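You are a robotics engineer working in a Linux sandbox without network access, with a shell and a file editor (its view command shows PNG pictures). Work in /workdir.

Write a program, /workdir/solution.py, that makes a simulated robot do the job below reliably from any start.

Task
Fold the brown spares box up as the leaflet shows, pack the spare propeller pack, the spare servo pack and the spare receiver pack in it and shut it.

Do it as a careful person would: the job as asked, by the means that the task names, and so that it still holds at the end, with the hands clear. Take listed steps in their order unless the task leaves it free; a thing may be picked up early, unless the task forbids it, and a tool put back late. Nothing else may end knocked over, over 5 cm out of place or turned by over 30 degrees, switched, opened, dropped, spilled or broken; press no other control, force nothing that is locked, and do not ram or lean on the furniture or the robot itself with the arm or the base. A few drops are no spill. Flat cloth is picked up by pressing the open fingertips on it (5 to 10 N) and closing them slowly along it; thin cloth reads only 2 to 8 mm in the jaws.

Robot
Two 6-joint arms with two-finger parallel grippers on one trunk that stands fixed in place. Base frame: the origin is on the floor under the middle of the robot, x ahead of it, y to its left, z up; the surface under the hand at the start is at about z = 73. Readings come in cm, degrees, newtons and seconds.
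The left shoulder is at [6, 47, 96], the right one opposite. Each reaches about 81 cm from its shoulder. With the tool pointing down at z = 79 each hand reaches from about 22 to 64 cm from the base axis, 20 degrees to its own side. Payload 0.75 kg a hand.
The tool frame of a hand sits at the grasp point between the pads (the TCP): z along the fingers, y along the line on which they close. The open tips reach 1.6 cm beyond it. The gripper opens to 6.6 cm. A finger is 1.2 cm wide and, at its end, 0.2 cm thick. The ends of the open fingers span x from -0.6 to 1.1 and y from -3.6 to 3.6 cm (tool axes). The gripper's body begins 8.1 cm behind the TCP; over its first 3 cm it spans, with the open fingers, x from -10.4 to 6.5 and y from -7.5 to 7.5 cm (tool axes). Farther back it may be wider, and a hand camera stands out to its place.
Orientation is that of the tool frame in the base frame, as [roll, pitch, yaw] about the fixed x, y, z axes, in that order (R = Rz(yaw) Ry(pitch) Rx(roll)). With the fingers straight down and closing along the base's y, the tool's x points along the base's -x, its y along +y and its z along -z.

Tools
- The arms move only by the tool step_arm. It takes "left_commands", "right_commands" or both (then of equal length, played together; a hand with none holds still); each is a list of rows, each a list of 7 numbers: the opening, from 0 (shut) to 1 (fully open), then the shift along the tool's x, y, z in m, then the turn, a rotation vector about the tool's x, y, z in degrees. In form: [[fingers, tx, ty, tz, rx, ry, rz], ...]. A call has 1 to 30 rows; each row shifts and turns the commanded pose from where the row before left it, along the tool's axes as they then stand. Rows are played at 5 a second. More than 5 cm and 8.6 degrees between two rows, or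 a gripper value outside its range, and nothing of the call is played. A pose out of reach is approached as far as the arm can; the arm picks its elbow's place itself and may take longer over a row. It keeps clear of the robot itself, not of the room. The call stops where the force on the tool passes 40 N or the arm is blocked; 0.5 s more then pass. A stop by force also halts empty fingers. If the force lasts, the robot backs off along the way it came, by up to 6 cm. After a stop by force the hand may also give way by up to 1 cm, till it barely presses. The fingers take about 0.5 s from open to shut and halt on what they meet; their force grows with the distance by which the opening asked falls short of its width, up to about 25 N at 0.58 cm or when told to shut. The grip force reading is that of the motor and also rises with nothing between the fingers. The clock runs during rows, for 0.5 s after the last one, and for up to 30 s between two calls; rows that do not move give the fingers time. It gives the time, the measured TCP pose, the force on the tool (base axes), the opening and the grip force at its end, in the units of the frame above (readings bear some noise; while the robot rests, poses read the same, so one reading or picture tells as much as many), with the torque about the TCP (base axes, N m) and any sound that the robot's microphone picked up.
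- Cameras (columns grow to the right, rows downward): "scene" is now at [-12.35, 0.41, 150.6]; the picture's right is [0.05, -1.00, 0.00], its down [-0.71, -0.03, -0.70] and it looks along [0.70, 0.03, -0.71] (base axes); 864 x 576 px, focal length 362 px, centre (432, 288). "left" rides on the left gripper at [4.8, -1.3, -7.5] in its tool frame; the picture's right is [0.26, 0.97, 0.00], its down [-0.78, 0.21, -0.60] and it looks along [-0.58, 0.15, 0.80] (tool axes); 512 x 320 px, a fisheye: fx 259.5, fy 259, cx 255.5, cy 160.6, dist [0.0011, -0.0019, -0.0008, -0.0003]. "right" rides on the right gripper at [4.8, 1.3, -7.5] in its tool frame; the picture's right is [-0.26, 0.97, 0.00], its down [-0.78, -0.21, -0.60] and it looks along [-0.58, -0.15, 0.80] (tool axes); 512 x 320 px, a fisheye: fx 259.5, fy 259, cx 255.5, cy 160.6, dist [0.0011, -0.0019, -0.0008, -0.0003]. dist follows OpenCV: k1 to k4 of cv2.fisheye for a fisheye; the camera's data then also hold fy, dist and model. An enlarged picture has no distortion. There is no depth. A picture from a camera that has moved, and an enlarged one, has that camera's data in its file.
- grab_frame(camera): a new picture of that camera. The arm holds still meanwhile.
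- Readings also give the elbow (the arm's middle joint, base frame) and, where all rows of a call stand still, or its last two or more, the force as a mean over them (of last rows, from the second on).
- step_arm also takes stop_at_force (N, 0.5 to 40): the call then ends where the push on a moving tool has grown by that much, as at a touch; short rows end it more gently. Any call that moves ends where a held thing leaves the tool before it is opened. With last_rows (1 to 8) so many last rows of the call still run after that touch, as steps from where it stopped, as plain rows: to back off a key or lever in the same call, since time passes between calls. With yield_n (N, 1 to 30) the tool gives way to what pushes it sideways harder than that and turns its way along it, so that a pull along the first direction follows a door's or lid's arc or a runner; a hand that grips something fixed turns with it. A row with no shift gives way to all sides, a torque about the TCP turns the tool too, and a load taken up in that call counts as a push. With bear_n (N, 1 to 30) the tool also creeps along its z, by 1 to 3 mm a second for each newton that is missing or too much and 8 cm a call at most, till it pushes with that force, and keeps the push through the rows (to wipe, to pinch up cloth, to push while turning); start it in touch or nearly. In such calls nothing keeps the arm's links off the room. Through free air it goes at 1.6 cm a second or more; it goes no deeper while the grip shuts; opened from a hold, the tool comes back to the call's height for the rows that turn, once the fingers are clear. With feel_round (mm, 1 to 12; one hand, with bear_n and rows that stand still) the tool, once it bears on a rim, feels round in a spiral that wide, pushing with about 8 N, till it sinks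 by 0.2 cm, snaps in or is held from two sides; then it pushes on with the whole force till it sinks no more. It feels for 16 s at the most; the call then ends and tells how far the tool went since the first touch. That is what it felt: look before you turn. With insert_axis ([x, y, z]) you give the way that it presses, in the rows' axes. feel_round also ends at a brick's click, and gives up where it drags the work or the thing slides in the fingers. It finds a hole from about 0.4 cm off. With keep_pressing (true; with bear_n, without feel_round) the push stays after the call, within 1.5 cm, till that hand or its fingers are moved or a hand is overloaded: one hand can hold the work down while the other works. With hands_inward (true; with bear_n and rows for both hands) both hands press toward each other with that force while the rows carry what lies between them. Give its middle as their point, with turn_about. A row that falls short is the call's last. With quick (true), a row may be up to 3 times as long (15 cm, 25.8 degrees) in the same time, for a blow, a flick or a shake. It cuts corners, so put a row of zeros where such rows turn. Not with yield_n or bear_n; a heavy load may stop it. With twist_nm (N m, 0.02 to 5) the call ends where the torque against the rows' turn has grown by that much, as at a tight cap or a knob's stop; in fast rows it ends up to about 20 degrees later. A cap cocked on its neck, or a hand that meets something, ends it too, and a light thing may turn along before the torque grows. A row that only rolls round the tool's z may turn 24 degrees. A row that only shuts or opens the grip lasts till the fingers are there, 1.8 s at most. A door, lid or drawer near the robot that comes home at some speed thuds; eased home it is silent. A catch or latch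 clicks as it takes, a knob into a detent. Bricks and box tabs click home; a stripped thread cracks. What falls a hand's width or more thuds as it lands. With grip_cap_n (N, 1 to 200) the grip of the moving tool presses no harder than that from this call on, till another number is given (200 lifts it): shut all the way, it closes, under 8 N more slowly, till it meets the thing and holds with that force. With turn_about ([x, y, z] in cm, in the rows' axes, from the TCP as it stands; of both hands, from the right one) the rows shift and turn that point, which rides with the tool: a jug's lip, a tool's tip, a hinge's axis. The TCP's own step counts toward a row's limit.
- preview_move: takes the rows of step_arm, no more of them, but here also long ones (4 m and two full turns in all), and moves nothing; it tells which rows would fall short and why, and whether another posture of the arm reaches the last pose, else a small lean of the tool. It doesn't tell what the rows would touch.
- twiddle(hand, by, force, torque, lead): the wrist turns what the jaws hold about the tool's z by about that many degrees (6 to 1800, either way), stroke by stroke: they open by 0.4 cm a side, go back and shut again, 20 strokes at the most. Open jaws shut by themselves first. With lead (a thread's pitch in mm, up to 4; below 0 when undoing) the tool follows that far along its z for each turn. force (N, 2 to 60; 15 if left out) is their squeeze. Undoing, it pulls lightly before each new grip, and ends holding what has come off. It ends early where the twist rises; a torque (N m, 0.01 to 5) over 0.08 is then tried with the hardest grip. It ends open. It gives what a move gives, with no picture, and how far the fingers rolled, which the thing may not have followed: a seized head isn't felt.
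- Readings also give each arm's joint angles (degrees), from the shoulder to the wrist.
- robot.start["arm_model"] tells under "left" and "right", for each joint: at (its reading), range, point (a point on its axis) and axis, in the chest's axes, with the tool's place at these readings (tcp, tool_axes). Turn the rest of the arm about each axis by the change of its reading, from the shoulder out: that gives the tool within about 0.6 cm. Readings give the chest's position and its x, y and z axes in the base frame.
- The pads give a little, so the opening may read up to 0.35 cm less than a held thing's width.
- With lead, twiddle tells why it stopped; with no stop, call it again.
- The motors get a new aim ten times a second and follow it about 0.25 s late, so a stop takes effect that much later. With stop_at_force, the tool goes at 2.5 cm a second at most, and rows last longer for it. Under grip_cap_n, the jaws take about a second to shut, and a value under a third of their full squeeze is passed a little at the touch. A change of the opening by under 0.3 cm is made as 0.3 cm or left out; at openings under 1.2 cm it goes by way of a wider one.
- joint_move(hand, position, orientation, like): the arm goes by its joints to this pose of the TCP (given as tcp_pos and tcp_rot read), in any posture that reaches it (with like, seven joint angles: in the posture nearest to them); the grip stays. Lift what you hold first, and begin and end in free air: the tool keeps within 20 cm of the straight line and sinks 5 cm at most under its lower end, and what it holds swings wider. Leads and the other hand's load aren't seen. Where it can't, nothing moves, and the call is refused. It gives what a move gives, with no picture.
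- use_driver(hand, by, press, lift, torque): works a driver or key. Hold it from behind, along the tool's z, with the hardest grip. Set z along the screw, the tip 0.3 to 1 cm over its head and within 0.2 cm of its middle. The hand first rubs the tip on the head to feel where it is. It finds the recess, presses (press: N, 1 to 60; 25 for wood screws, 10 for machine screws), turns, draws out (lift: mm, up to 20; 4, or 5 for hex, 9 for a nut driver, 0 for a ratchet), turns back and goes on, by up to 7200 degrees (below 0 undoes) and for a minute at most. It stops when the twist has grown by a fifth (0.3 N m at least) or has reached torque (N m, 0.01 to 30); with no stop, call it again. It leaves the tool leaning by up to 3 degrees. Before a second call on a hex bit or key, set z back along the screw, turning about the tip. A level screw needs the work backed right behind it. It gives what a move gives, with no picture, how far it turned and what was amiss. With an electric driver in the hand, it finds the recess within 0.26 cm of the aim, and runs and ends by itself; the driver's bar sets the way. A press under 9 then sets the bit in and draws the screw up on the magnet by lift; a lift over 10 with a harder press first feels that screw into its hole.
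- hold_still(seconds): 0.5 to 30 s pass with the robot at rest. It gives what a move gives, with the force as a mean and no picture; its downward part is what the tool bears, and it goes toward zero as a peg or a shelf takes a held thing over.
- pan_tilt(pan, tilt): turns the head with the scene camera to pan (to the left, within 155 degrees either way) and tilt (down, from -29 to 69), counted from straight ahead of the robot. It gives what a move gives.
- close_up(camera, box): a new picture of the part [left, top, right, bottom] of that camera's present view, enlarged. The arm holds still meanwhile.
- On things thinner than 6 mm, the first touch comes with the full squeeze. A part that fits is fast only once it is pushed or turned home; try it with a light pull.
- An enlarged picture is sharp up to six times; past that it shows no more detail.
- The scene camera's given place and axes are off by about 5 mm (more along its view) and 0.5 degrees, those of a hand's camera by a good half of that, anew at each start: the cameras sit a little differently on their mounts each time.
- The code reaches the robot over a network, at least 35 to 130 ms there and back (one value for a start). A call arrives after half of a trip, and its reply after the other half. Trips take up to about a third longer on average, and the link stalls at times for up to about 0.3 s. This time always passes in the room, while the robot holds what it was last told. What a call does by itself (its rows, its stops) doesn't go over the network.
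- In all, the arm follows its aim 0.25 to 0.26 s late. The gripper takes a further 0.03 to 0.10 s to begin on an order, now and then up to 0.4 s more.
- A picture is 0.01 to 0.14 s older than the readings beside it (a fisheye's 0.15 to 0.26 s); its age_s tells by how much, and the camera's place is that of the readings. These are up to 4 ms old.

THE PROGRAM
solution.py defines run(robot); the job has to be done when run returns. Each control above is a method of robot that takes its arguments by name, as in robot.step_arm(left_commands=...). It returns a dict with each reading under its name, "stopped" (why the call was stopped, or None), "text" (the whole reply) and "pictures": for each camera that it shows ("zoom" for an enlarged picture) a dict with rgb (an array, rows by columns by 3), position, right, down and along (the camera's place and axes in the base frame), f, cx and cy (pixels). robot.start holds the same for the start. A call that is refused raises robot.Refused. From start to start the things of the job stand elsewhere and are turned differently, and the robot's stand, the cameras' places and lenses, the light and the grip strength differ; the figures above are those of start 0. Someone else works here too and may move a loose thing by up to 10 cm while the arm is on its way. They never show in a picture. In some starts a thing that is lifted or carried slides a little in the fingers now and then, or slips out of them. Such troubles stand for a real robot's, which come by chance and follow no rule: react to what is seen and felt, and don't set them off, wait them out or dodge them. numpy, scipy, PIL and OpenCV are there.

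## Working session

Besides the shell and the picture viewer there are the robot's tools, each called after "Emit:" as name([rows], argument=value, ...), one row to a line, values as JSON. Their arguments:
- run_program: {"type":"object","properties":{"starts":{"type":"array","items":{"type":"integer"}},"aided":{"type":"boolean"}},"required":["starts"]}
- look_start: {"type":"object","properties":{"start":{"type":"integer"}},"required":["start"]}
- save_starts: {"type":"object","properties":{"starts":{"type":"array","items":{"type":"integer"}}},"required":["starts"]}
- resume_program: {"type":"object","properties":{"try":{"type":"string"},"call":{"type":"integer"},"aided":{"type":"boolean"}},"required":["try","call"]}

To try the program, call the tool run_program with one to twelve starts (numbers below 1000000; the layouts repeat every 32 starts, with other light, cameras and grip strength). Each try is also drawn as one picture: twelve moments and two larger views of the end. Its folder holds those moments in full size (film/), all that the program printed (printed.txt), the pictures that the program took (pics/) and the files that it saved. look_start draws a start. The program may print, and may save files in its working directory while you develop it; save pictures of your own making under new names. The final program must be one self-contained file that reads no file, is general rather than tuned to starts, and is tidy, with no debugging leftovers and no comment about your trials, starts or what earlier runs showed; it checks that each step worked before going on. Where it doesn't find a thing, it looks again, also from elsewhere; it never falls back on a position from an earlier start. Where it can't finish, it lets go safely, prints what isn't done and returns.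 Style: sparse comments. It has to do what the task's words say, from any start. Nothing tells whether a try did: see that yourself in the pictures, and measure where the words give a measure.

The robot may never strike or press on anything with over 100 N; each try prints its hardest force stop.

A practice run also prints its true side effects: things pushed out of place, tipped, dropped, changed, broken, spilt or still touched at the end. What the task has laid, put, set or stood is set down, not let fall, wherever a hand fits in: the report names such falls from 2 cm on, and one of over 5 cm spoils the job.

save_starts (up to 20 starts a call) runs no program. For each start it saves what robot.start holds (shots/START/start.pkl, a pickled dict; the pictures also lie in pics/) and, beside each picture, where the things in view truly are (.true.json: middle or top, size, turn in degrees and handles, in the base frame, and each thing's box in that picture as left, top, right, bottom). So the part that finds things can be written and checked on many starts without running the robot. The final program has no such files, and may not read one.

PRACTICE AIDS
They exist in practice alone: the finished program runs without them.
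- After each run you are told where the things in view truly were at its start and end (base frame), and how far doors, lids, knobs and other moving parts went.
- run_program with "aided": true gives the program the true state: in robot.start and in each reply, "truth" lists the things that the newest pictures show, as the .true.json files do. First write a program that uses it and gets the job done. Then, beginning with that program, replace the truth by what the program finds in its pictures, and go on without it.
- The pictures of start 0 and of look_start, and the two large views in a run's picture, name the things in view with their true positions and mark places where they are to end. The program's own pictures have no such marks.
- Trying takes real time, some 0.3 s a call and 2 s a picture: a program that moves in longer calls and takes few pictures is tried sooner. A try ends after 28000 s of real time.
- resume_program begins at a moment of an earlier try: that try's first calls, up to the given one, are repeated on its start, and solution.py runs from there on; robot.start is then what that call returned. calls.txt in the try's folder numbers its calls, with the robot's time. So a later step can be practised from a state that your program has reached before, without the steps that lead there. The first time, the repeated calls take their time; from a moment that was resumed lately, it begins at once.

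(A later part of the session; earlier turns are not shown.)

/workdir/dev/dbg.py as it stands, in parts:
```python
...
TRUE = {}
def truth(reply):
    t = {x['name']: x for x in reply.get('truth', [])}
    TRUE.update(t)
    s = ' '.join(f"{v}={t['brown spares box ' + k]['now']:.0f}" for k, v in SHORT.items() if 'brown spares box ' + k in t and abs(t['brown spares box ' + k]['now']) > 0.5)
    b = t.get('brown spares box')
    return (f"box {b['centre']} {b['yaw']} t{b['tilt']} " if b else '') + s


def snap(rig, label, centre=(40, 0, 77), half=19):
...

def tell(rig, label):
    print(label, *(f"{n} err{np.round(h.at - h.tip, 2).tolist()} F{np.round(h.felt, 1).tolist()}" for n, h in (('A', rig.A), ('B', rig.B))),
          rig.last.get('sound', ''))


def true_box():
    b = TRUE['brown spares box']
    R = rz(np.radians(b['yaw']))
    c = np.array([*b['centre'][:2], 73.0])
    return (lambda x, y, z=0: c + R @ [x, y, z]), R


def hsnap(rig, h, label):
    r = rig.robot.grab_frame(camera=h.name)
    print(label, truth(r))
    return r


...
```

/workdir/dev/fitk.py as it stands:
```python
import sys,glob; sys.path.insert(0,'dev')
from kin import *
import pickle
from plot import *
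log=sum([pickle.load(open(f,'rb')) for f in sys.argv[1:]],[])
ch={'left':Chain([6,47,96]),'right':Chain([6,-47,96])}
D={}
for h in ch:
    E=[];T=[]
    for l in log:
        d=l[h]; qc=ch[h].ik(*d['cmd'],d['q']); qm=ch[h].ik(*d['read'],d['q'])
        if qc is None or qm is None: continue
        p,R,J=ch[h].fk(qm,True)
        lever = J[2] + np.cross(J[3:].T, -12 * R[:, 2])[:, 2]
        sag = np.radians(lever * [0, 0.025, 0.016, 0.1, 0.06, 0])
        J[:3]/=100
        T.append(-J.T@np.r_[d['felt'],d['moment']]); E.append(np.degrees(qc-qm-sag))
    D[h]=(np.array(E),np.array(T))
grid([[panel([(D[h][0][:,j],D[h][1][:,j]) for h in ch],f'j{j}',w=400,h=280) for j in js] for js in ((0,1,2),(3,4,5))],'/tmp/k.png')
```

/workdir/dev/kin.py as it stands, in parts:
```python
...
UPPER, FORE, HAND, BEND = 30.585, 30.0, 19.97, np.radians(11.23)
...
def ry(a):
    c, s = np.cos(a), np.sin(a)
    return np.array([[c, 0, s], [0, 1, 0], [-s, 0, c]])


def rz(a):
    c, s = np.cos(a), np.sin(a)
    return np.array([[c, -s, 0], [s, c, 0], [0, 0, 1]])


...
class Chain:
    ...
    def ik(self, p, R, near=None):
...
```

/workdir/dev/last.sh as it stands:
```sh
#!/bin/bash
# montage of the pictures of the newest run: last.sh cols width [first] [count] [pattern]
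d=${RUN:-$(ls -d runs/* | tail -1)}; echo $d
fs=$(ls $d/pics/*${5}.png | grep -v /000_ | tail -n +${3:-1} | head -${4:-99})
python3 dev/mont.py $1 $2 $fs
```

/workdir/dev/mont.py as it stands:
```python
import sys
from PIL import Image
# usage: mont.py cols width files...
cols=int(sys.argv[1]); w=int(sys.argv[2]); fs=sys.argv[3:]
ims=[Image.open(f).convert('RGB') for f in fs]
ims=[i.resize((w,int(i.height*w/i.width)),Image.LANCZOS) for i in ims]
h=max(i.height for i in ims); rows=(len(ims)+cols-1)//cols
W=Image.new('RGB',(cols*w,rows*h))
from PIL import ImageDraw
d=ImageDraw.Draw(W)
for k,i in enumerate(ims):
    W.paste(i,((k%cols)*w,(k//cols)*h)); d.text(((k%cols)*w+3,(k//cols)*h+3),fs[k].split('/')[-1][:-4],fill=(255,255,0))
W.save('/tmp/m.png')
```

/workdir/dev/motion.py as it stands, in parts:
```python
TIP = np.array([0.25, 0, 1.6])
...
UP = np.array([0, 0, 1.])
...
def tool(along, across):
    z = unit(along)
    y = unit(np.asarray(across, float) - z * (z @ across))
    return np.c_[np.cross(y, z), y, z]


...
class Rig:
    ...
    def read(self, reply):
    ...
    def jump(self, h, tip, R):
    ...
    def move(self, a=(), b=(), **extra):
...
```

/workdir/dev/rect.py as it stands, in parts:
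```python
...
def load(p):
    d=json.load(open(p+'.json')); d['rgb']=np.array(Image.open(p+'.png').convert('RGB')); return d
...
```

Emit:
run_program(starts=[1], aided=true)

```text
start 1: the program ran to its end; ended at 27 s after 26 calls; force stops 0; side effects: spares box is still touched; picture: runs/012_start1/film.png
truly, at the start (base frame, cm): brown spares box middle [43.8, 7.8, 73.1], turned -174.0 degrees; spare propeller pack middle [42.7, -34.8, 73.9], turned -165.0 degrees; brown spares box inside top [43.8, 7.6, 73.3], turned -174.0 degrees; spare servo pack middle [37.0, 32.9, 74.0], turned 39.0 degrees; spare receiver pack middle [47.3, 41.4, 74.0], turned 45.0 degrees; brown spares box inner wall middle [42.1, 24.6, 73.1], turned to 0.0 degrees (shut 90.0, open 0.0); brown spares box wall top middle [42.4, 22.0, 73.1], turned to -0.0 degrees (shut 90.0, open 0.0); brown spares box front wall middle [42.6, 19.3, 73.1], turned to -0.0 degrees (shut 90.0, open 0.0); brown spares box left front ear middle [53.6, 20.6, 73.1], turned to -0.0 degrees (shut 90.0, open 0.0); brown spares box right front ear middle [31.7, 18.4, 73.1], turned to -0.0 degrees (shut 90.0, open 0.0); brown spares box right back ear middle [34.0, -4.7, 73.1], turned to 0.0 degrees (shut 90.0, open 0.0); brown spares box left side middle [54.8, 8.9, 73.1], turned to 0.0 degrees (shut 90.0, open 0.0); brown spares box right side middle [32.8, 6.7, 73.1], turned to 0.0 degrees (shut 90.0, open 0.0); brown spares box right lid wing middle [36.1, -15.9, 73.1], turned to 0.0 degrees (shut 90.0, open 0.0); brown spares box back wall middle [44.9, -3.7, 73.1], turned to -0.0 degrees (shut 90.0, open 0.0); brown spares box lid middle [46.0, -14.6, 73.1], turned to 0.0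 degrees (shut 90.0, open 0.0)
truly, at the end (base frame, cm): brown spares box middle [45.5, 7.7, 73.1], turned -179.0 degrees; spare propeller pack middle [42.7, -34.8, 73.9], turned -165.0 degrees; brown spares box inside top [45.5, 7.5, 73.3], turned -179.0 degrees; spare servo pack middle [37.0, 32.9, 74.0], turned 39.0 degrees; spare receiver pack middle [47.3, 41.4, 74.0], turned 45.0 degrees; brown spares box right side middle [34.5, 7.5, 73.2], turned to 0.0 degrees (shut 90.0, open 0.0); brown spares box left side middle [56.5, 7.8, 73.2], turned to 0.3 degrees (shut 90.0, open 0.0); brown spares box back wall middle [45.7, -3.9, 73.1], turned to 0.1 degrees (shut 90.0, open 0.0); brown spares box left back ear middle [56.7, -3.6, 73.2], turned to 0.2 degrees (shut 90.0, open 0.0); brown spares box right front ear middle [34.3, 19.2, 73.2], turned to 0.3 degrees (shut 90.0, open 0.0); brown spares box right back ear middle [34.7, -4.0, 73.2], turned to 0.1 degrees (shut 90.0, open 0.0); brown spares box front wall middle [45.3, 19.2, 73.2], turned to 0.8 degrees (shut 90.0, open 0.0); brown spares box left front ear middle [56.3, 19.6, 73.2], turned to -0.0 degrees (shut 90.0, open 0.0); brown spares box wall top middle [45.2, 21.9, 73.2], turned to -0.0 degrees (shut 90.0, open 0.0); brown spares box lid middle [45.8, -14.9, 73.2], turned to -0.1 degrees (shut 90.0, open 0.0); brown spares box inner wall middle [45.2, 24.5, 73.3], turned to -0.0 degrees (shut 90.0, open 0.0)
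truly, parts that move: brown spares box inner wall turns from 90 (shut) to 0 (open) degrees: 0 at the start, 0 to 0 on the way, -0 at the end; brown spares box wall top turns from 90 (shut) to 0 (open) degrees: -0 at the start, -0 to -0 on the way, -0 at the end; brown spares box front wall turns from 90 (shut) to 0 (open) degrees: -0 at the start, -0 to 0.8 on the way, 0.8 at the end; brown spares box left front ear turns from 90 (shut) to 0 (open) degrees: -0 at the start, -0 to -0 on the way, -0 at the end; brown spares box right front ear turns from 90 (shut) to 0 (open) degrees: -0 at the start, -0 to 0.3 on the way, 0.3 at the end; brown spares box right back ear turns from 90 (shut) to 0 (open) degrees: 0 at the start, 0 to 0.1 on the way, 0.1 at the end; brown spares box left side turns from 90 (shut) to 0 (open) degrees: 0 at the start, 0 to 0.3 on the way, 0.3 at the end; brown spares box right side turns from 90 (shut) to 0 (open) degrees: 0 at the start, 0 to 12.2 on the way, 0 at the end
press A err[-0.26, 0.3, 0.12] F[-6.0, 11.2, 12.7] B err[0.31, 0.21, 0.51] F[5.0, 8.0, 21.4] 
push A err[0.66, 0.14, 0.23] F[-15.5, 2.3, 9.0] B err[0.49, 0.09, 0.49] F[6.2, 8.5, 20.9] 
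push box [44.3, 8.0, 73.1] -175.0 t0 fw=1
a3 A err[0.85, 0.38, 0.0] F[-13.8, 2.2, 2.0] B err[1.14, -0.45, 0.53] F[6.6, 6.1, 20.9] 
  z=0.25 box [45.2, 7.7, 73.1] -178.0 t0 rs=1 fw=1
a6 A err[0.85, 0.39, -0.23] F[-9.1, -4.2, -3.8] B err[1.16, -0.47, 0.52] F[6.9, 6.0, 21.0] 
  z=0.27 box [45.2, 7.7, 73.1] -178.0 t0 rs=1 fw=1
a9 A err[0.84, 0.43, -0.31] F[-9.5, -4.4, -5.1] B err[1.18, -0.49, 0.53] F[7.1, 6.0, 20.7] 
  z=0.43 box [45.3, 7.7, 73.1] -178.0 t0 rs=3 fw=1
a12 A err[0.83, 0.42, -0.31] F[-8.9, -5.6, -5.4] B err[1.19, -0.5, 0.52] F[6.7, 5.9, 20.9] 
  z=0.68 box [45.3, 7.7, 73.1] -178.0 t0 rs=6 fw=1
a15 A err[0.82, 0.44, -0.37] F[-9.6, -4.4, -6.0] B err[1.2, -0.53, 0.52] F[6.7, 5.9, 21.3] 
  z=0.86 box [45.3, 7.6, 73.1] -178.0 t0 rs=9 fw=1
a20 A err[0.84, 0.6, -0.47] F[-10.3, -3.3, -6.5] B err[1.27, -0.57, 0.52] F[7.3, 6.4, 20.2] 
  z=1.16 box [45.4, 7.7, 73.1] -179.0 t0 rs=12 fw=1
a25 A err[4.26, 2.61, 0.44] F[-0.6, 0.0, -3.3] B err[1.29, -0.59, 0.52] F[5.2, 4.0, 22.4] 
  z=2.45 box [45.5, 7.7, 73.1] -179.0 t0 fw=1
a35 A err[3.99, 2.37, 0.38] F[-0.4, 0.4, -3.8] B err[1.28, -0.6, 0.52] F[5.2, 4.2, 22.0] 
  z=3.11 box [45.5, 7.7, 73.1] -179.0 t0 fw=1
a45 A err[3.82, 2.3, 0.38] F[-0.7, 0.0, -3.3] B err[1.28, -0.6, 0.52] F[5.2, 4.4, 21.5] 
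  z=3.74 box [45.5, 7.7, 73.1] -179.0 t0 fw=1
free box [45.5, 7.7, 73.1] -179.0 t0 fw=1
```

```bash
cd /workdir; python3 dev/fitk.py $(ls -d runs/* | tail -1)/log.pkl
```

```text
(no output)
```

View /tmp/k.png

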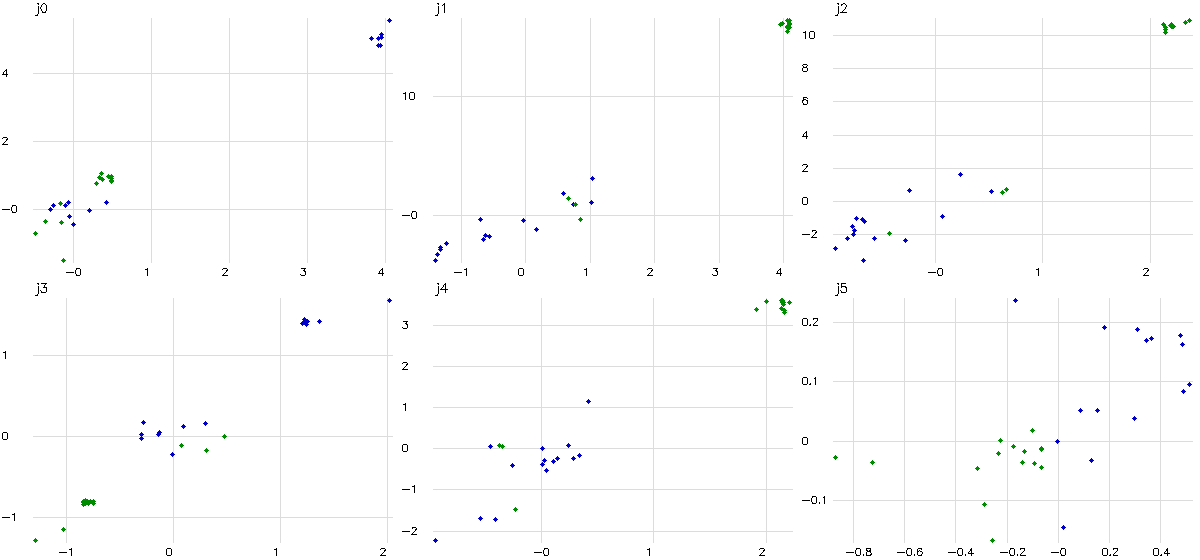

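```bash
cd /workdir; sed -i 's/^STIFF = .*/STIFF = np.array([72, 225, 240, 58, 85, 20])/' dev/motion.py
cat > dev/exp2.py <<'E'


def run(robot):
    rig = Rig(robot); A, B = rig.A, rig.B
    truth(robot.start)
    P, Rb = true_box()
    RB = tool([0.25, 0.65, -1], [-0.9, 0.45, 0])
    rig.jump(B, P(-4, 3, 12), RB)
    rig.move([], [dict(tip=P(-4, 3, 2), grip=0), dict(tip=P(-4, 3, .6), speed=2), dict(force=-30 * UP), dict(rows=3)])
    first = True
    for lean, side, F in ((0.16, 0.2, 15), (0.5, 0.1, 15), (0.16, 0.2, 20), (0.5, 0.1, 20)):
        snap(rig, f'TRIAL {lean} {side} {F}', P(0, 0, 2), 12)
        P, Rb = true_box()
        ex, ey = Rb[:, 0], Rb[:, 1]
        RA = tool(-ex * lean + ey * side - UP, -ex)
        off = RA[:, 1] * 3.3
        y = 2
        if first:
            rig.jump(A, P(15.0, y, 12) + off, RA); first = False
        rig.move([dict(tip=P(15.0, y, 4) + off, R=RA, grip=1), dict(tip=P(15.0, y, 1.5) + off), dict(tip=P(15.0, y, 0.15) + off, speed=2), dict(rows=3)])
        tell(rig, 'press')
        za = (A.at - off)[2] - 73
        rig.move([dict(tip=P(13.4, y, za) + off, speed=2), dict(force=- F * ex, rows=3), dict(rows=3)])
        tell(rig, 'push')
        x0 = (A.at - off - P(0, 0)) @ ex
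        for a in (10, 20, 30, 45, 60):
            t = np.radians(a)
            rig.move([dict(tip=P(x0 - 4.75 * (1 - np.cos(t)), y, za + 4.75 * np.sin(t)) + off, force=-F * (ex * np.cos(t) + UP * np.sin(t)) + 3 * UP, speed=2), dict(rows=3)])
            tell(rig, f'a{a}'); hsnap(rig, A, f'  z={(A.at - off)[2] - 73 - za:.2f}')
            if TRUE['brown spares box right side']['now'] < 2: break
        rig.move([dict(force=[0, 0, 0]), dict(tip=A.tip + ex * 3 + UP * 2, speed=4), dict(tip=P(15.0, y, 7) + off)])
        snap(rig, 'free', P(10, 0, 2), 12)
        if TRUE['brown spares box right side']['now'] > 2: break
E
cat > dev/mk.sh <<'E'
#!/bin/bash
cd /workdir; cat dev/kin.py dev/motion.py dev/dbg.py "$@" > solution.py; python3 -m py_compile solution.py
E
chmod +x dev/mk.sh; dev/mk.sh dev/exp2.py
```

```text
(no output)
```

Emit:
run_program(starts=[1], aided=true)

```text
start 1: the program ran to its end; ended at 28 s after 18 calls; force stops 0; side effects: spares box is still touched; picture: runs/013_start1/film.png
truly, at the start (base frame, cm): brown spares box middle [43.8, 7.8, 73.1], turned -174.0 degrees; spare propeller pack middle [42.7, -34.8, 73.9], turned -165.0 degrees; brown spares box inside top [43.8, 7.6, 73.3], turned -174.0 degrees; spare servo pack middle [37.0, 32.9, 74.0], turned 39.0 degrees; spare receiver pack middle [47.3, 41.4, 74.0], turned 45.0 degrees; brown spares box inner wall middle [42.1, 24.6, 73.1], turned to 0.0 degrees (shut 90.0, open 0.0); brown spares box wall top middle [42.4, 22.0, 73.1], turned to -0.0 degrees (shut 90.0, open 0.0); brown spares box front wall middle [42.6, 19.3, 73.1], turned to -0.0 degrees (shut 90.0, open 0.0); brown spares box left front ear middle [53.6, 20.6, 73.1], turned to -0.0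 degrees (shut 90.0, open 0.0); brown spares box right front ear middle [31.7, 18.4, 73.1], turned to -0.0 degrees (shut 90.0, open 0.0); brown spares box right back ear middle [34.0, -4.7, 73.1], turned to 0.0 degrees (shut 90.0, open 0.0); brown spares box left side middle [54.8, 8.9, 73.1], turned to 0.0 degrees (shut 90.0, open 0.0); brown spares box right side middle [32.8, 6.7, 73.1], turned to 0.0 degrees (shut 90.0, open 0.0); brown spares box right lid wing middle [36.1, -15.9, 73.1], turned to 0.0 degrees (shut 90.0, open 0.0); brown spares box back wall middle [44.9, -3.7, 73.1], turned to -0.0 degrees (shut 90.0, open 0.0); brown spares box lid middle [46.0, -14.6, 73.1], turned to 0.0 degrees (shut 90.0, open 0.0)
truly, at the end (base frame, cm): brown spares box middle [44.4, 8.0, 73.1], turned -176.0 degrees; spare propeller pack middle [42.7, -34.8, 73.9], turned -165.0 degrees; brown spares box inside top [44.4, 7.8, 73.3], turned -176.0 degrees; spare servo pack middle [37.0, 32.9, 74.0], turned 39.0 degrees; spare receiver pack middle [47.3, 41.4, 74.0], turned 45.0 degrees; brown spares box left side middle [55.4, 8.8, 73.1], turned to 0.1 degrees (shut 90.0, open 0.0); brown spares box back wall middle [45.3, -3.5, 73.1], turned to 0.2 degrees (shut 90.0, open 0.0); brown spares box right side middle [33.4, 7.1, 73.3], turned to 3.0 degrees (shut 90.0, open 0.0); brown spares box left back ear middle [56.3, -2.6, 73.2], turned to 0.2 degrees (shut 90.0, open 0.0); brown spares box right back ear middle [34.3, -4.3, 73.3], turned to 0.1 degrees (shut 90.0, open 0.0); brown spares box front wall middle [43.5, 19.5, 73.2], turned to 0.1 degrees (shut 90.0, open 0.0); brown spares box right front ear middle [32.5, 18.8, 73.3], turned to -0.0 degrees (shut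 90.0, open 0.0); brown spares box left front ear middle [54.5, 20.5, 73.2], turned to -0.0 degrees (shut 90.0, open 0.0); brown spares box wall top middle [43.3, 22.1, 73.2], turned to -0.0 degrees (shut 90.0, open 0.0); brown spares box lid middle [46.1, -14.5, 73.2], turned to -0.2 degrees (shut 90.0, open 0.0); brown spares box left lid wing middle [56.2, -14.0, 73.2], turned to 0.0 degrees (shut 90.0, open 0.0)
truly, parts that move: brown spares box inner wall turns from 90 (shut) to 0 (open) degrees: 0 at the start, 0 to 0 on the way, -0 at the end; brown spares box wall top turns from 90 (shut) to 0 (open) degrees: -0 at the start, -0 to -0 on the way, -0 at the end; brown spares box front wall turns from 90 (shut) to 0 (open) degrees: -0 at the start, -0 to 0.1 on the way, 0.1 at the end; brown spares box left front ear turns from 90 (shut) to 0 (open) degrees: -0 at the start, -0 to -0 on the way, -0 at the end; brown spares box right front ear turns from 90 (shut) to 0 (open) degrees: -0 at the start, -0 to -0 on the way, -0 at the end; brown spares box right back ear turns from 90 (shut) to 0 (open) degrees: 0 at the start, 0 to 0.1 on the way, 0.1 at the end; brown spares box left side turns from 90 (shut) to 0 (open) degrees: 0 at the start, 0 to 0.1 on the way, 0.1 at the end; brown spares box right side turns from 90 (shut) to 0 (open) degrees: 0 at the start, 0 to 16.8 on the way, 3 at the end
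TRIAL 0.16 0.2 15 box [43.9, 7.9, 73.1] -174.0 t0 
press A err[-0.28, 0.08, 0.11] F[-2.8, 4.0, 10.3] B err[0.3, -0.08, 0.18] F[-3.9, -4.4, 37.2] 
push A err[0.32, 0.3, 0.08] F[-18.0, 4.4, 3.7] B err[0.36, -0.05, 0.18] F[-2.2, -2.8, 35.3] 
a10 A err[0.13, 0.35, -0.37] F[-14.6, -3.2, -5.3] B err[0.57, -0.09, 0.17] F[0.1, 0.1, 32.3] 
  z=0.45 box [44.2, 7.9, 73.1] -175.0 t0 rs=5
a20 A err[-0.01, 0.39, -0.63] F[-12.4, -3.8, -6.2] B err[0.6, -0.09, 0.18] F[0.2, 0.0, 33.5] 
  z=0.99 box [44.3, 7.9, 73.1] -175.0 t0 rs=11
a30 A err[-0.21, 0.5, -0.97] F[-11.7, -4.2, -6.5] B err[0.67, -0.08, 0.2] F[1.3, 1.9, 31.1] 
  z=1.41 box [44.3, 8.0, 73.1] -176.0 t0 rs=17
a45 A err[0.25, 1.05, -1.17] F[-8.9, -1.0, -4.1] B err[0.75, -0.13, 0.22] F[2.6, 2.2, 32.0] 
  z=2.19 box [44.4, 8.0, 73.1] -176.0 t0 rs=3
a60 A err[-0.75, 1.22, -1.69] F[-11.6, 4.2, -4.0] B err[0.76, -0.14, 0.22] F[1.1, 0.2, 33.7] 
  z=2.43 box [44.4, 8.0, 73.1] -176.0 t0 rs=3
free box [44.4, 8.0, 73.1] -176.0 t0 rs=3
```

```bash
cd /workdir; dev/last.sh 3 512 2 6
```

```text
runs/013_start1
```

View /tmp/m.png

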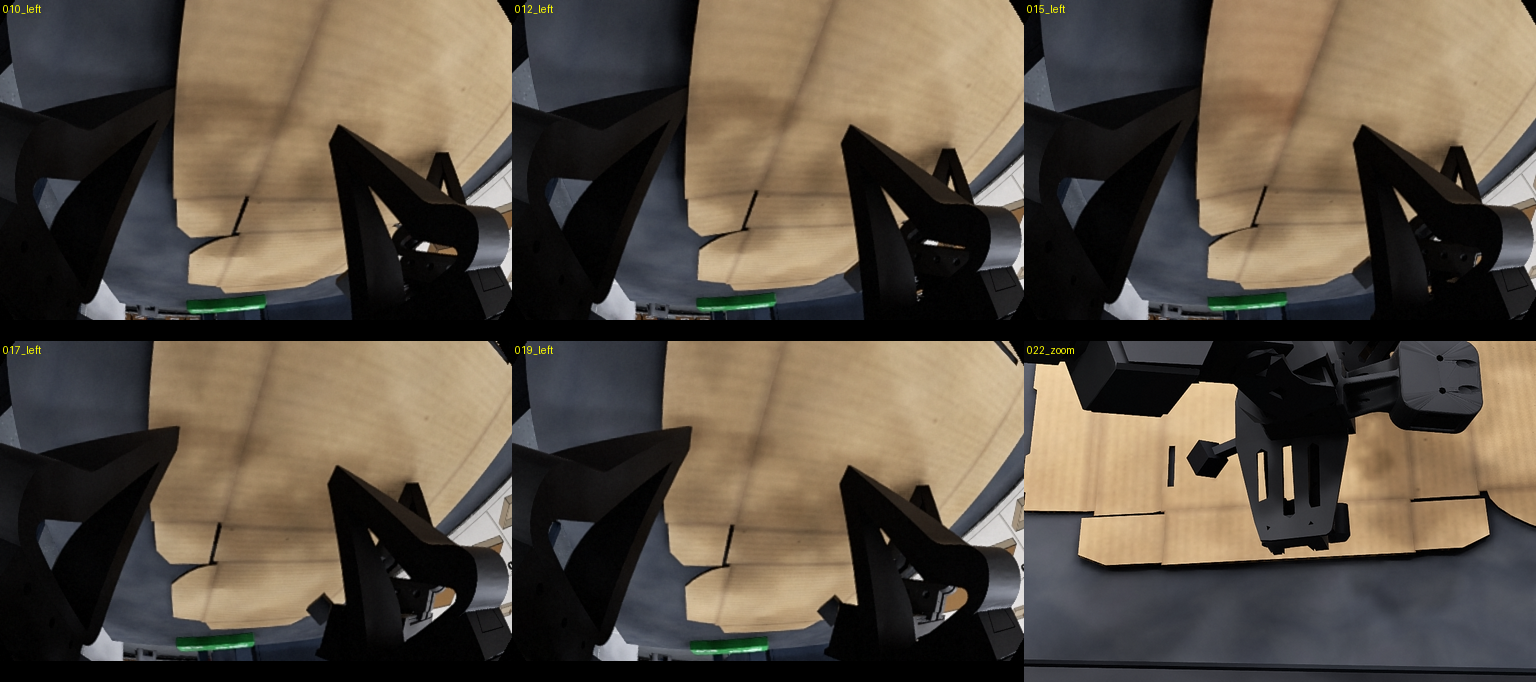

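```bash
cd /workdir
cat > dev/body.py <<'E'


def _block(x0, x1, y0, y1, z0, z1, step=0.8):
    g = [np.linspace(a, b, max(2, int(abs(b - a) / step) + 2)) for a, b in ((x0, x1), (y0, y1), (z0, z1))]
    P = np.stack(np.meshgrid(*g, indexing='ij'), -1)
    keep = np.ones(P.shape[:3], bool)
    keep[1:-1, 1:-1, 1:-1] = False
    return P[keep]


def hand_points(gap, side):
    parts = [_block(-2, 2.3, -7.5, 7.5, -7.3, -10.5), _block(-4.3, -2, -6, 6, -8.5, -11), _block(-4.3, 1.5, -2.5, 2.5, -11, -14),
             _block(-11, -4, -2.4, 2.4, -9.5, -14), _block(3.5, 6.3, -1.3 * side - 1.3, -1.3 * side + 1.3, -6.4, -9), _block(-2.9, 2.9, -2.9, 2.9, -13, -23)]
    fingers = []
    for z in np.linspace(1.6, -7.3, 24):
        x0, x1 = np.interp(-z, [-1.6, 5.2, 6, 7.3], [-0.3, -2.8, -2.5, -1.5]), np.interp(-z, [-1.6, 5.2, 6, 7.3], [0.8, 3.2, 3.0, 1.5])
        y0, y1 = np.interp(-z, [-1.6, 6], [0, 0.3]), np.interp(-z, [-1.6, 4.6, 7.3], [0.2, 2.6, 2.6])
        b = _block(x0, x1, gap / 2 + y0, gap / 2 + y1, z, z, 0.5)
        fingers += [b, b * [1, -1, 1]]
    return np.vstack(parts), np.vstack(fingers)


def arm_points(h, tip, R, grip):
    body, fingers = hand_points(grip * 6.6, h.side)
    p = np.asarray(tip) - R @ TIP
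    q = h.chain.ik(p, R)
    pts = [p + body @ R.T, p + fingers @ R.T]
    if q is not None:
        Bm = rz(q[0]) @ ry(q[1] + q[2] - np.pi / 2)
        pts.append(p - R[:, 2] * HAND + _block(-30, 0, -2.8, 2.8, -2.8, 2.8, 1.5) @ Bm.T)
    return np.vstack(pts), q


def clearance(rig, a=None, b=None):
    from scipy.spatial import cKDTree
    a = a or (rig.A.tip, rig.A.R, rig.A.grip)
    b = b or (rig.B.tip, rig.B.R, rig.B.grip)
    (PA, qa), (PB, qb) = arm_points(rig.A, *a), arm_points(rig.B, *b)
    d = cKDTree(PA).query(PB)[0].min()
    plat = [np.hypot(np.maximum(P[:, 0] - 14.3, 0), np.maximum(P[:, 2] - 91.2, 0)).min() for P in (PA, PB)]
    qs = ['--' if q is None else np.round(np.degrees(q[2:])).astype(int).tolist() for q in (qa, qb)]
    return f'hands {d:.1f} plat {plat[0]:.1f} {plat[1]:.1f} q {qs[0]} {qs[1]}'
E
cat > dev/mk.sh <<'E'
#!/bin/bash
cd /workdir; cat dev/kin.py dev/motion.py dev/body.py dev/dbg.py "$@" > solution.py; python3 -m py_compile solution.py
E
cat > /tmp/t.py <<'E'
import pickle,json,cv2,sys
exec(open('dev/kin.py').read()+open('dev/motion.py').read()+open('dev/body.py').read())
from PIL import Image
class R_: start=pickle.load(open('shots/1/start.pkl','rb'))
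rig=Rig(R_)
log=pickle.load(open('runs/013_start1/log.pkl','rb'))
for l in log[4:]:
    print(clearance(rig,*[(l[h]['read'][0]+l[h]['read'][1]@TIP,l[h]['read'][1],g) for h,g in (('left',1),('right',0))]))
out=[]
for f,l in (('runs/013_start1/pics/022_zoom',log[-1]),):
    c=json.load(open(f+'.json')); im=cv2.imread(f+'.png')
    for h,g in ((rig.A,1),(rig.B,0)):
        P,_=arm_points(h,l[h.name]['read'][0]+l[h.name]['read'][1]@TIP,l[h.name]['read'][1],g)
        v=P-c['position']; z=v@c['along']
        for a,b in zip(c['cx']+c['f']*(v@c['right'])/z,c['cy']+c['f']*(v@c['down'])/z): cv2.circle(im,(int(a),int(b)),1,(0,0,255) if g else (255,255,0),-1)
    out.append(im)
cv2.imwrite('/tmp/m.png',np.hstack(out))
E
python3 /tmp/t.py
```

```text
hands 0.9 plat 10.3 14.5 q [94, 5, 33, 21] [57, 24, 32, -35]
hands 0.8 plat 10.6 14.5 q [94, 5, 33, 22] [57, 25, 31, -35]
hands 0.8 plat 10.7 14.5 q [94, 5, 34, 22] [57, 24, 31, -34]
hands 0.7 plat 10.9 14.5 q [93, 5, 35, 23] [57, 24, 31, -34]
hands 0.2 plat 12.1 14.6 q [92, 5, 37, 24] [56, 25, 31, -34]
hands 0.3 plat 12.3 14.6 q [91, 4, 40, 26] [56, 25, 31, -34]
hands 3.6 plat 8.3 14.6 q [95, 5, 41, 20] [57, 25, 31, -34]
```

View /tmp/m.png

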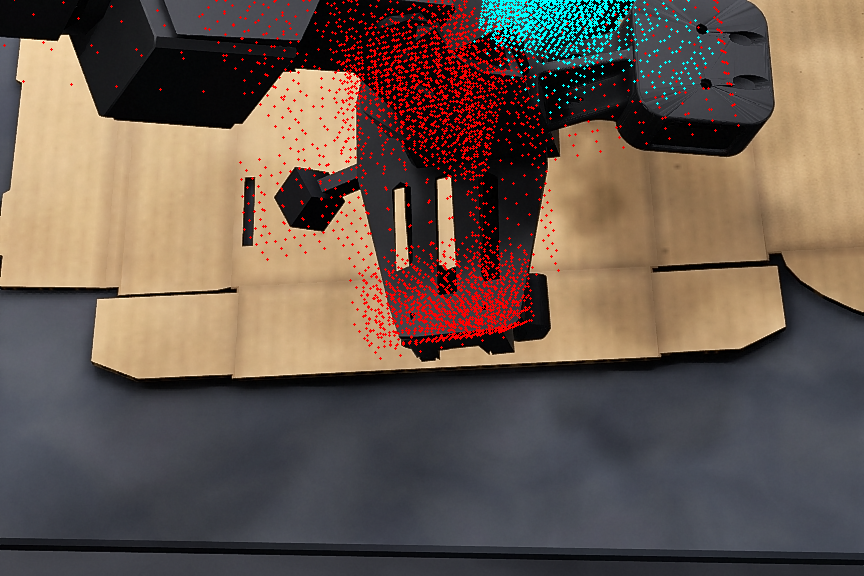

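```bash
cd /workdir; python3 - <<'E'
s=open('dev/dbg.py').read()
s=s.replace("""          rig.last.get('sound', ''))""","""          [l for l in rig.last['text'].splitlines() if 'sound' in l or 'hear' in l or 'click' in l] or '', clearance(rig) if clear else '')""").replace("def tell(rig, label):","def tell(rig, label, clear=True):")
open('dev/dbg.py','w').write(s)
E
cat > dev/exp2.py <<'E'


def run(robot):
    rig = Rig(robot); A, B = rig.A, rig.B
    truth(robot.start)
    P, Rb = true_box()
    ex, ey = Rb[:, 0], Rb[:, 1]
    RB = tool([0.15, 0.9, -1], [-1, 0, 0])
    rig.jump(B, P(-4, 4, 12), RB)
    rig.move([], [dict(tip=P(-4, 4, 2), grip=0), dict(tip=P(-4, 4, .6), speed=2), dict(force=-25 * UP), dict(rows=3)])
    F = 12
    RA = tool(-ex * 0.2 + ey * 0.2 - UP, ex)
    off = -RA[:, 1] * 3.3
    y = -1
    rig.jump(A, P(15.0, y, 12) + off, RA)
    rig.move([dict(tip=P(15.0, y, 1.5) + off, grip=1), dict(tip=P(15.0, y, 0.15) + off, speed=2), dict(rows=3)])
    tell(rig, 'press')
    za = (A.at - off)[2] - 73
    rig.move([dict(tip=P(13.4, y, za) + off, speed=2), dict(force=- F * ex, rows=3), dict(rows=3)], [dict(rows=4), dict(force=-25 * UP + 0.6 * F * ex, rows=3)])
    tell(rig, 'push')
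    x0 = (A.at - off - P(0, 0)) @ ex
    for a in (10, 20, 30, 45, 60, 75, 90, 105):
        t = np.radians(a)
        n = ex * np.cos(t) + UP * np.sin(t); tang = -ex * np.sin(t) + UP * np.cos(t)
        rig.move([dict(tip=P(x0 - 4.75 * (1 - np.cos(t)), y, za + 4.75 * np.sin(t)) + off, force=-np.interp(a, [30, 75], [F, 5]) * n + 3 * tang, speed=2), dict(rows=3)])
        tell(rig, f'a{a}'); hsnap(rig, A, f'  z={(A.at - off)[2] - 73 - za:.2f}')
        if TRUE['brown spares box right side']['now'] < 2: break
    rig.move([dict(force=[0, 0, 0]), dict(tip=A.tip + ex * 2 + UP * 1, speed=4), dict(tip=A.tip + ex * 2 + UP * 6)], [dict(force=-25 * UP)])
    snap(rig, 'free', P(10, 0, 2), 12)
    robot.hold_still(seconds=20)
    snap(rig, 'free', P(10, 0, 2), 12)
E
dev/mk.sh dev/exp2.py
```

```text
(no output)
```

Emit:
run_program(starts=[1], aided=true)

```text
start 1: the program ran to its end; ended at 55 s after 25 calls; force stops 0; side effects: spares box is still touched; picture: runs/014_start1/film.png
truly, at the start (base frame, cm): brown spares box middle [43.8, 7.8, 73.1], turned -174.0 degrees; spare propeller pack middle [42.7, -34.8, 73.9], turned -165.0 degrees; brown spares box inside top [43.8, 7.6, 73.3], turned -174.0 degrees; spare servo pack middle [37.0, 32.9, 74.0], turned 39.0 degrees; spare receiver pack middle [47.3, 41.4, 74.0], turned 45.0 degrees; brown spares box inner wall middle [42.1, 24.6, 73.1], turned to 0.0 degrees (shut 90.0, open 0.0); brown spares box wall top middle [42.4, 22.0, 73.1], turned to -0.0 degrees (shut 90.0, open 0.0); brown spares box front wall middle [42.6, 19.3, 73.1], turned to -0.0 degrees (shut 90.0, open 0.0); brown spares box left front ear middle [53.6, 20.6, 73.1], turned to -0.0 degrees (shut 90.0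, open 0.0); brown spares box right front ear middle [31.7, 18.4, 73.1], turned to -0.0 degrees (shut 90.0, open 0.0); brown spares box right back ear middle [34.0, -4.7, 73.1], turned to 0.0 degrees (shut 90.0, open 0.0); brown spares box left side middle [54.8, 8.9, 73.1], turned to 0.0 degrees (shut 90.0, open 0.0); brown spares box right side middle [32.8, 6.7, 73.1], turned to 0.0 degrees (shut 90.0, open 0.0); brown spares box right lid wing middle [36.1, -15.9, 73.1], turned to 0.0 degrees (shut 90.0, open 0.0); brown spares box back wall middle [44.9, -3.7, 73.1], turned to -0.0 degrees (shut 90.0, open 0.0); brown spares box lid middle [46.0, -14.6, 73.1], turned to 0.0 degrees (shut 90.0, open 0.0)
truly, at the end (base frame, cm): brown spares box middle [44.1, 8.2, 73.1], turned -176.0 degrees; spare propeller pack middle [42.7, -34.8, 73.9], turned -165.0 degrees; brown spares box inside top [44.1, 8.0, 73.3], turned -176.0 degrees; spare servo pack middle [37.0, 32.9, 74.0], turned 39.0 degrees; spare receiver pack middle [47.3, 41.4, 74.0], turned 45.0 degrees; brown spares box back wall middle [45.0, -3.3, 73.1], turned to 0.2 degrees (shut 90.0, open 0.0); brown spares box left side middle [55.1, 9.0, 73.2], turned to 0.2 degrees (shut 90.0, open 0.0); brown spares box left back ear middle [55.9, -2.4, 73.2], turned to 0.2 degrees (shut 90.0, open 0.0); brown spares box right side middle [33.1, 7.4, 73.3], turned to 4.5 degrees (shut 90.0, open 0.0); brown spares box right back ear middle [34.0, -4.0, 73.3], turned to 0.1 degrees (shut 90.0, open 0.0); brown spares box front wall middle [43.3, 19.7, 73.2], turned to -0.0 degrees (shut 90.0, open 0.0); brown spares box right front ear middle [32.3, 19.1, 73.3], turned to -0.0 degrees (shut 90.0, open 0.0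); brown spares box lid middle [45.8, -14.3, 73.2], turned to -0.1 degrees (shut 90.0, open 0.0); brown spares box left front ear middle [54.2, 20.7, 73.2], turned to -0.0 degrees (shut 90.0, open 0.0); brown spares box left lid wing middle [55.8, -13.8, 73.2], turned to 0.0 degrees (shut 90.0, open 0.0); brown spares box wall top middle [43.1, 22.4, 73.2], turned to -0.0 degrees (shut 90.0, open 0.0)
truly, parts that move: brown spares box inner wall turns from 90 (shut) to 0 (open) degrees: 0 at the start, 0 to 0 on the way, -0 at the end; brown spares box wall top turns from 90 (shut) to 0 (open) degrees: -0 at the start, -0 to -0 on the way, -0 at the end; brown spares box front wall turns from 90 (shut) to 0 (open) degrees: -0 at the start, -0 to -0 on the way, -0 at the end; brown spares box left front ear turns from 90 (shut) to 0 (open) degrees: -0 at the start, -0 to -0 on the way, -0 at the end; brown spares box right front ear turns from 90 (shut) to 0 (open) degrees: -0 at the start, -0 to -0 on the way, -0 at the end; brown spares box right back ear turns from 90 (shut) to 0 (open) degrees: 0 at the start, 0 to 0.1 on the way, 0.1 at the end; brown spares box left side turns from 90 (shut) to 0 (open) degrees: 0 at the start, 0 to 0.2 on the way, 0.2 at the end; brown spares box right side turns from 90 (shut) to 0 (open) degrees: 0 at the start, 0 to 16.7 on the way, 4.5 at the end
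press A err[-0.17, 0.24, 0.09] F[-3.8, 8.2, 9.2] B err[0.34, -0.06, 0.23] F[-4.6, -5.6, 33.1]  hands 7.1 plat 7.6 15.7 q [105, 12, 26, -166] [62, 50, 32, -82]
push A err[0.47, 0.3, 0.06] F[-15.4, 3.6, 4.8] B err[0.34, -0.06, 0.22] F[1.9, -4.2, 29.0]  hands 6.1 plat 9.2 15.7 q [103, 11, 27, -163] [62, 50, 32, -82]
a10 A err[-0.1, 0.26, -0.3] F[-12.8, -1.3, -5.4] B err[0.35, -0.04, 0.23] F[2.3, -4.5, 29.3]  hands 6.0 plat 9.8 15.7 q [103, 10, 28, -161] [62, 50, 32, -82]
  z=0.52 box [43.9, 8.0, 73.1] -175.0 t0 rs=6
a20 A err[-0.17, 0.47, -0.61] F[-11.8, -2.3, -5.8] B err[0.4, -0.01, 0.24] F[3.6, -2.5, 28.6]  hands 6.0 plat 10.0 15.7 q [102, 9, 29, -161] [62, 50, 32, -82]
  z=1.02 box [44.0, 8.1, 73.1] -175.0 t0 rs=12
a30 A err[-0.36, 0.6, -0.98] F[-12.3, -2.0, -6.7] B err[0.43, 0.01, 0.24] F[4.1, -1.8, 28.0]  hands 5.8 plat 10.3 15.7 q [102, 9, 30, -160] [62, 50, 32, -82]
  z=1.39 box [44.1, 8.2, 73.1] -176.0 t0 rs=17
a45 A err[2.34, 2.18, -0.46] F[-1.1, 0.4, -3.2] B err[0.43, 0.03, 0.24] F[1.6, -5.8, 31.7]  hands 5.0 plat 11.1 15.7 q [101, 8, 32, -158] [62, 50, 32, -82]
  z=2.90 box [44.1, 8.2, 73.1] -176.0 t0 rs=4
a60 A err[1.49, 1.65, -0.49] F[-0.6, 0.2, -3.4] B err[0.43, 0.03, 0.24] F[1.6, -5.6, 31.7]  hands 4.3 plat 12.1 15.7 q [99, 7, 34, -156] [62, 50, 32, -82]
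  z=3.62 box [44.1, 8.2, 73.1] -176.0 t0 rs=4
a75 A err[0.81, 0.95, -0.27] F[-4.1, 4.0, 1.2] B err[0.43, 0.03, 0.24] F[2.0, -5.7, 32.0]  hands 3.7 plat 13.2 15.7 q [98, 6, 35, -154] [62, 50, 32, -82]
  z=4.31 box [44.1, 8.2, 73.1] -176.0 t0 rs=4
a90 A err[0.41, 0.92, -0.61] F[-4.2, 3.8, 1.6] B err[0.42, 0.03, 0.24] F[1.8, -5.7, 32.1]  hands 3.2 plat 14.4 15.7 q [96, 5, 36, -152] [62, 50, 32, -82]
  z=4.14 box [44.1, 8.2, 73.1] -176.0 t0 rs=4
a105 A err[-0.1, 0.71, -0.8] F[-4.4, 3.9, 1.3] B err[0.42, 0.04, 0.24] F[1.7, -5.4, 32.2]  hands 3.1 plat 15.6 15.7 q [94, 5, 37, -150] [62, 50, 32, -82]
  z=3.78 box [44.1, 8.2, 73.1] -176.0 t0 rs=4
free box [44.1, 8.2, 73.1] -176.0 t0 rs=4
free box [44.1, 8.2, 73.1] -176.0 t0 rs=4
```

```bash
cd /workdir; cat > dev/exp2.py <<'E'


def run(robot):
    rig = Rig(robot); A, B = rig.A, rig.B
    truth(robot.start)
    P, Rb = true_box()
    ex, ey = Rb[:, 0], Rb[:, 1]
    RB = tool([0.15, 0.9, -1], [-1, 0, 0])
    rig.jump(B, P(-4, 4, 12), RB)
    rig.move([], [dict(tip=P(-4, 4, 2), grip=0), dict(tip=P(-4, 4, .6), speed=2), dict(force=-28 * UP), dict(rows=3)])
    y = -1
    for k, (lean, F, angles) in enumerate(((0.2, 17, (10, 20, 25, 30)), (0.4, 8, (20, 30, 45, 60, 75, 90, 105)))):
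        RA = tool(-ex * lean + ey * 0.2 - UP, ex)
        off = -RA[:, 1] * 3.3
        if k == 0:
            rig.jump(A, P(15.0, y, 12) + off, RA)
        rig.move([dict(tip=P(15.0, y, 4) + off, R=RA, grip=1), dict(tip=P(15.0, y, 1.5) + off), dict(tip=P(15.0, y, 0.15) + off, speed=2), dict(rows=3)])
        tell(rig, 'press')
        za = (A.at - off)[2] - 73
        rig.move([dict(tip=P(13.4, y, za) + off, speed=2), dict(force=- F * ex, rows=3), dict(rows=3)], [dict(rows=4), dict(force=-28 * UP + 0.6 * F * ex, rows=3)])
        tell(rig, 'push')
        x0 = (A.at - off - P(0, 0)) @ ex
        for a in angles:
            t = np.radians(a)
            n = ex * np.cos(t) + UP * np.sin(t); tang = -ex * np.sin(t) + UP * np.cos(t)
            rig.move([dict(tip=P(x0 - 4.75 * (1 - np.cos(t)), y, za + np.interp(a, [60, 75], [4.75, 4.0]) * np.sin(t)) + off, force=-np.interp(a, [30, 75], [F, 1]) * n + 6 * min(a / 15, 1) * tang, speed=2), dict(rows=3)])
            tell(rig, f'a{a}', False); hsnap(rig, A, f'  z={(A.at - off)[2] - 73 - za:.2f} x={(A.at - off - P(0, 0)) @ ex:.2f}')
        if k == 0:
            rig.move([dict(force=[0, 0, 0]), dict(tip=P(15, y, 3) + off, speed=4)], [dict(force=-28 * UP)])
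        else:
            rig.move([dict(force=[0, 0, 0]), dict(tip=A.tip + ex * 2.5 + UP * 0, speed=4), dict(tip=A.tip + ex * 2 + UP * 6)], [dict(force=-28 * UP)])
        hsnap(rig, A, 'free')
        P, Rb = true_box()
        ex, ey = Rb[:, 0], Rb[:, 1]
    snap(rig, 'free', P(10, 0, 2), 12)
    robot.hold_still(seconds=20)
    snap(rig, 'free', P(10, 0, 2), 12)
E
dev/mk.sh dev/exp2.py
```

```text
(no output)
```

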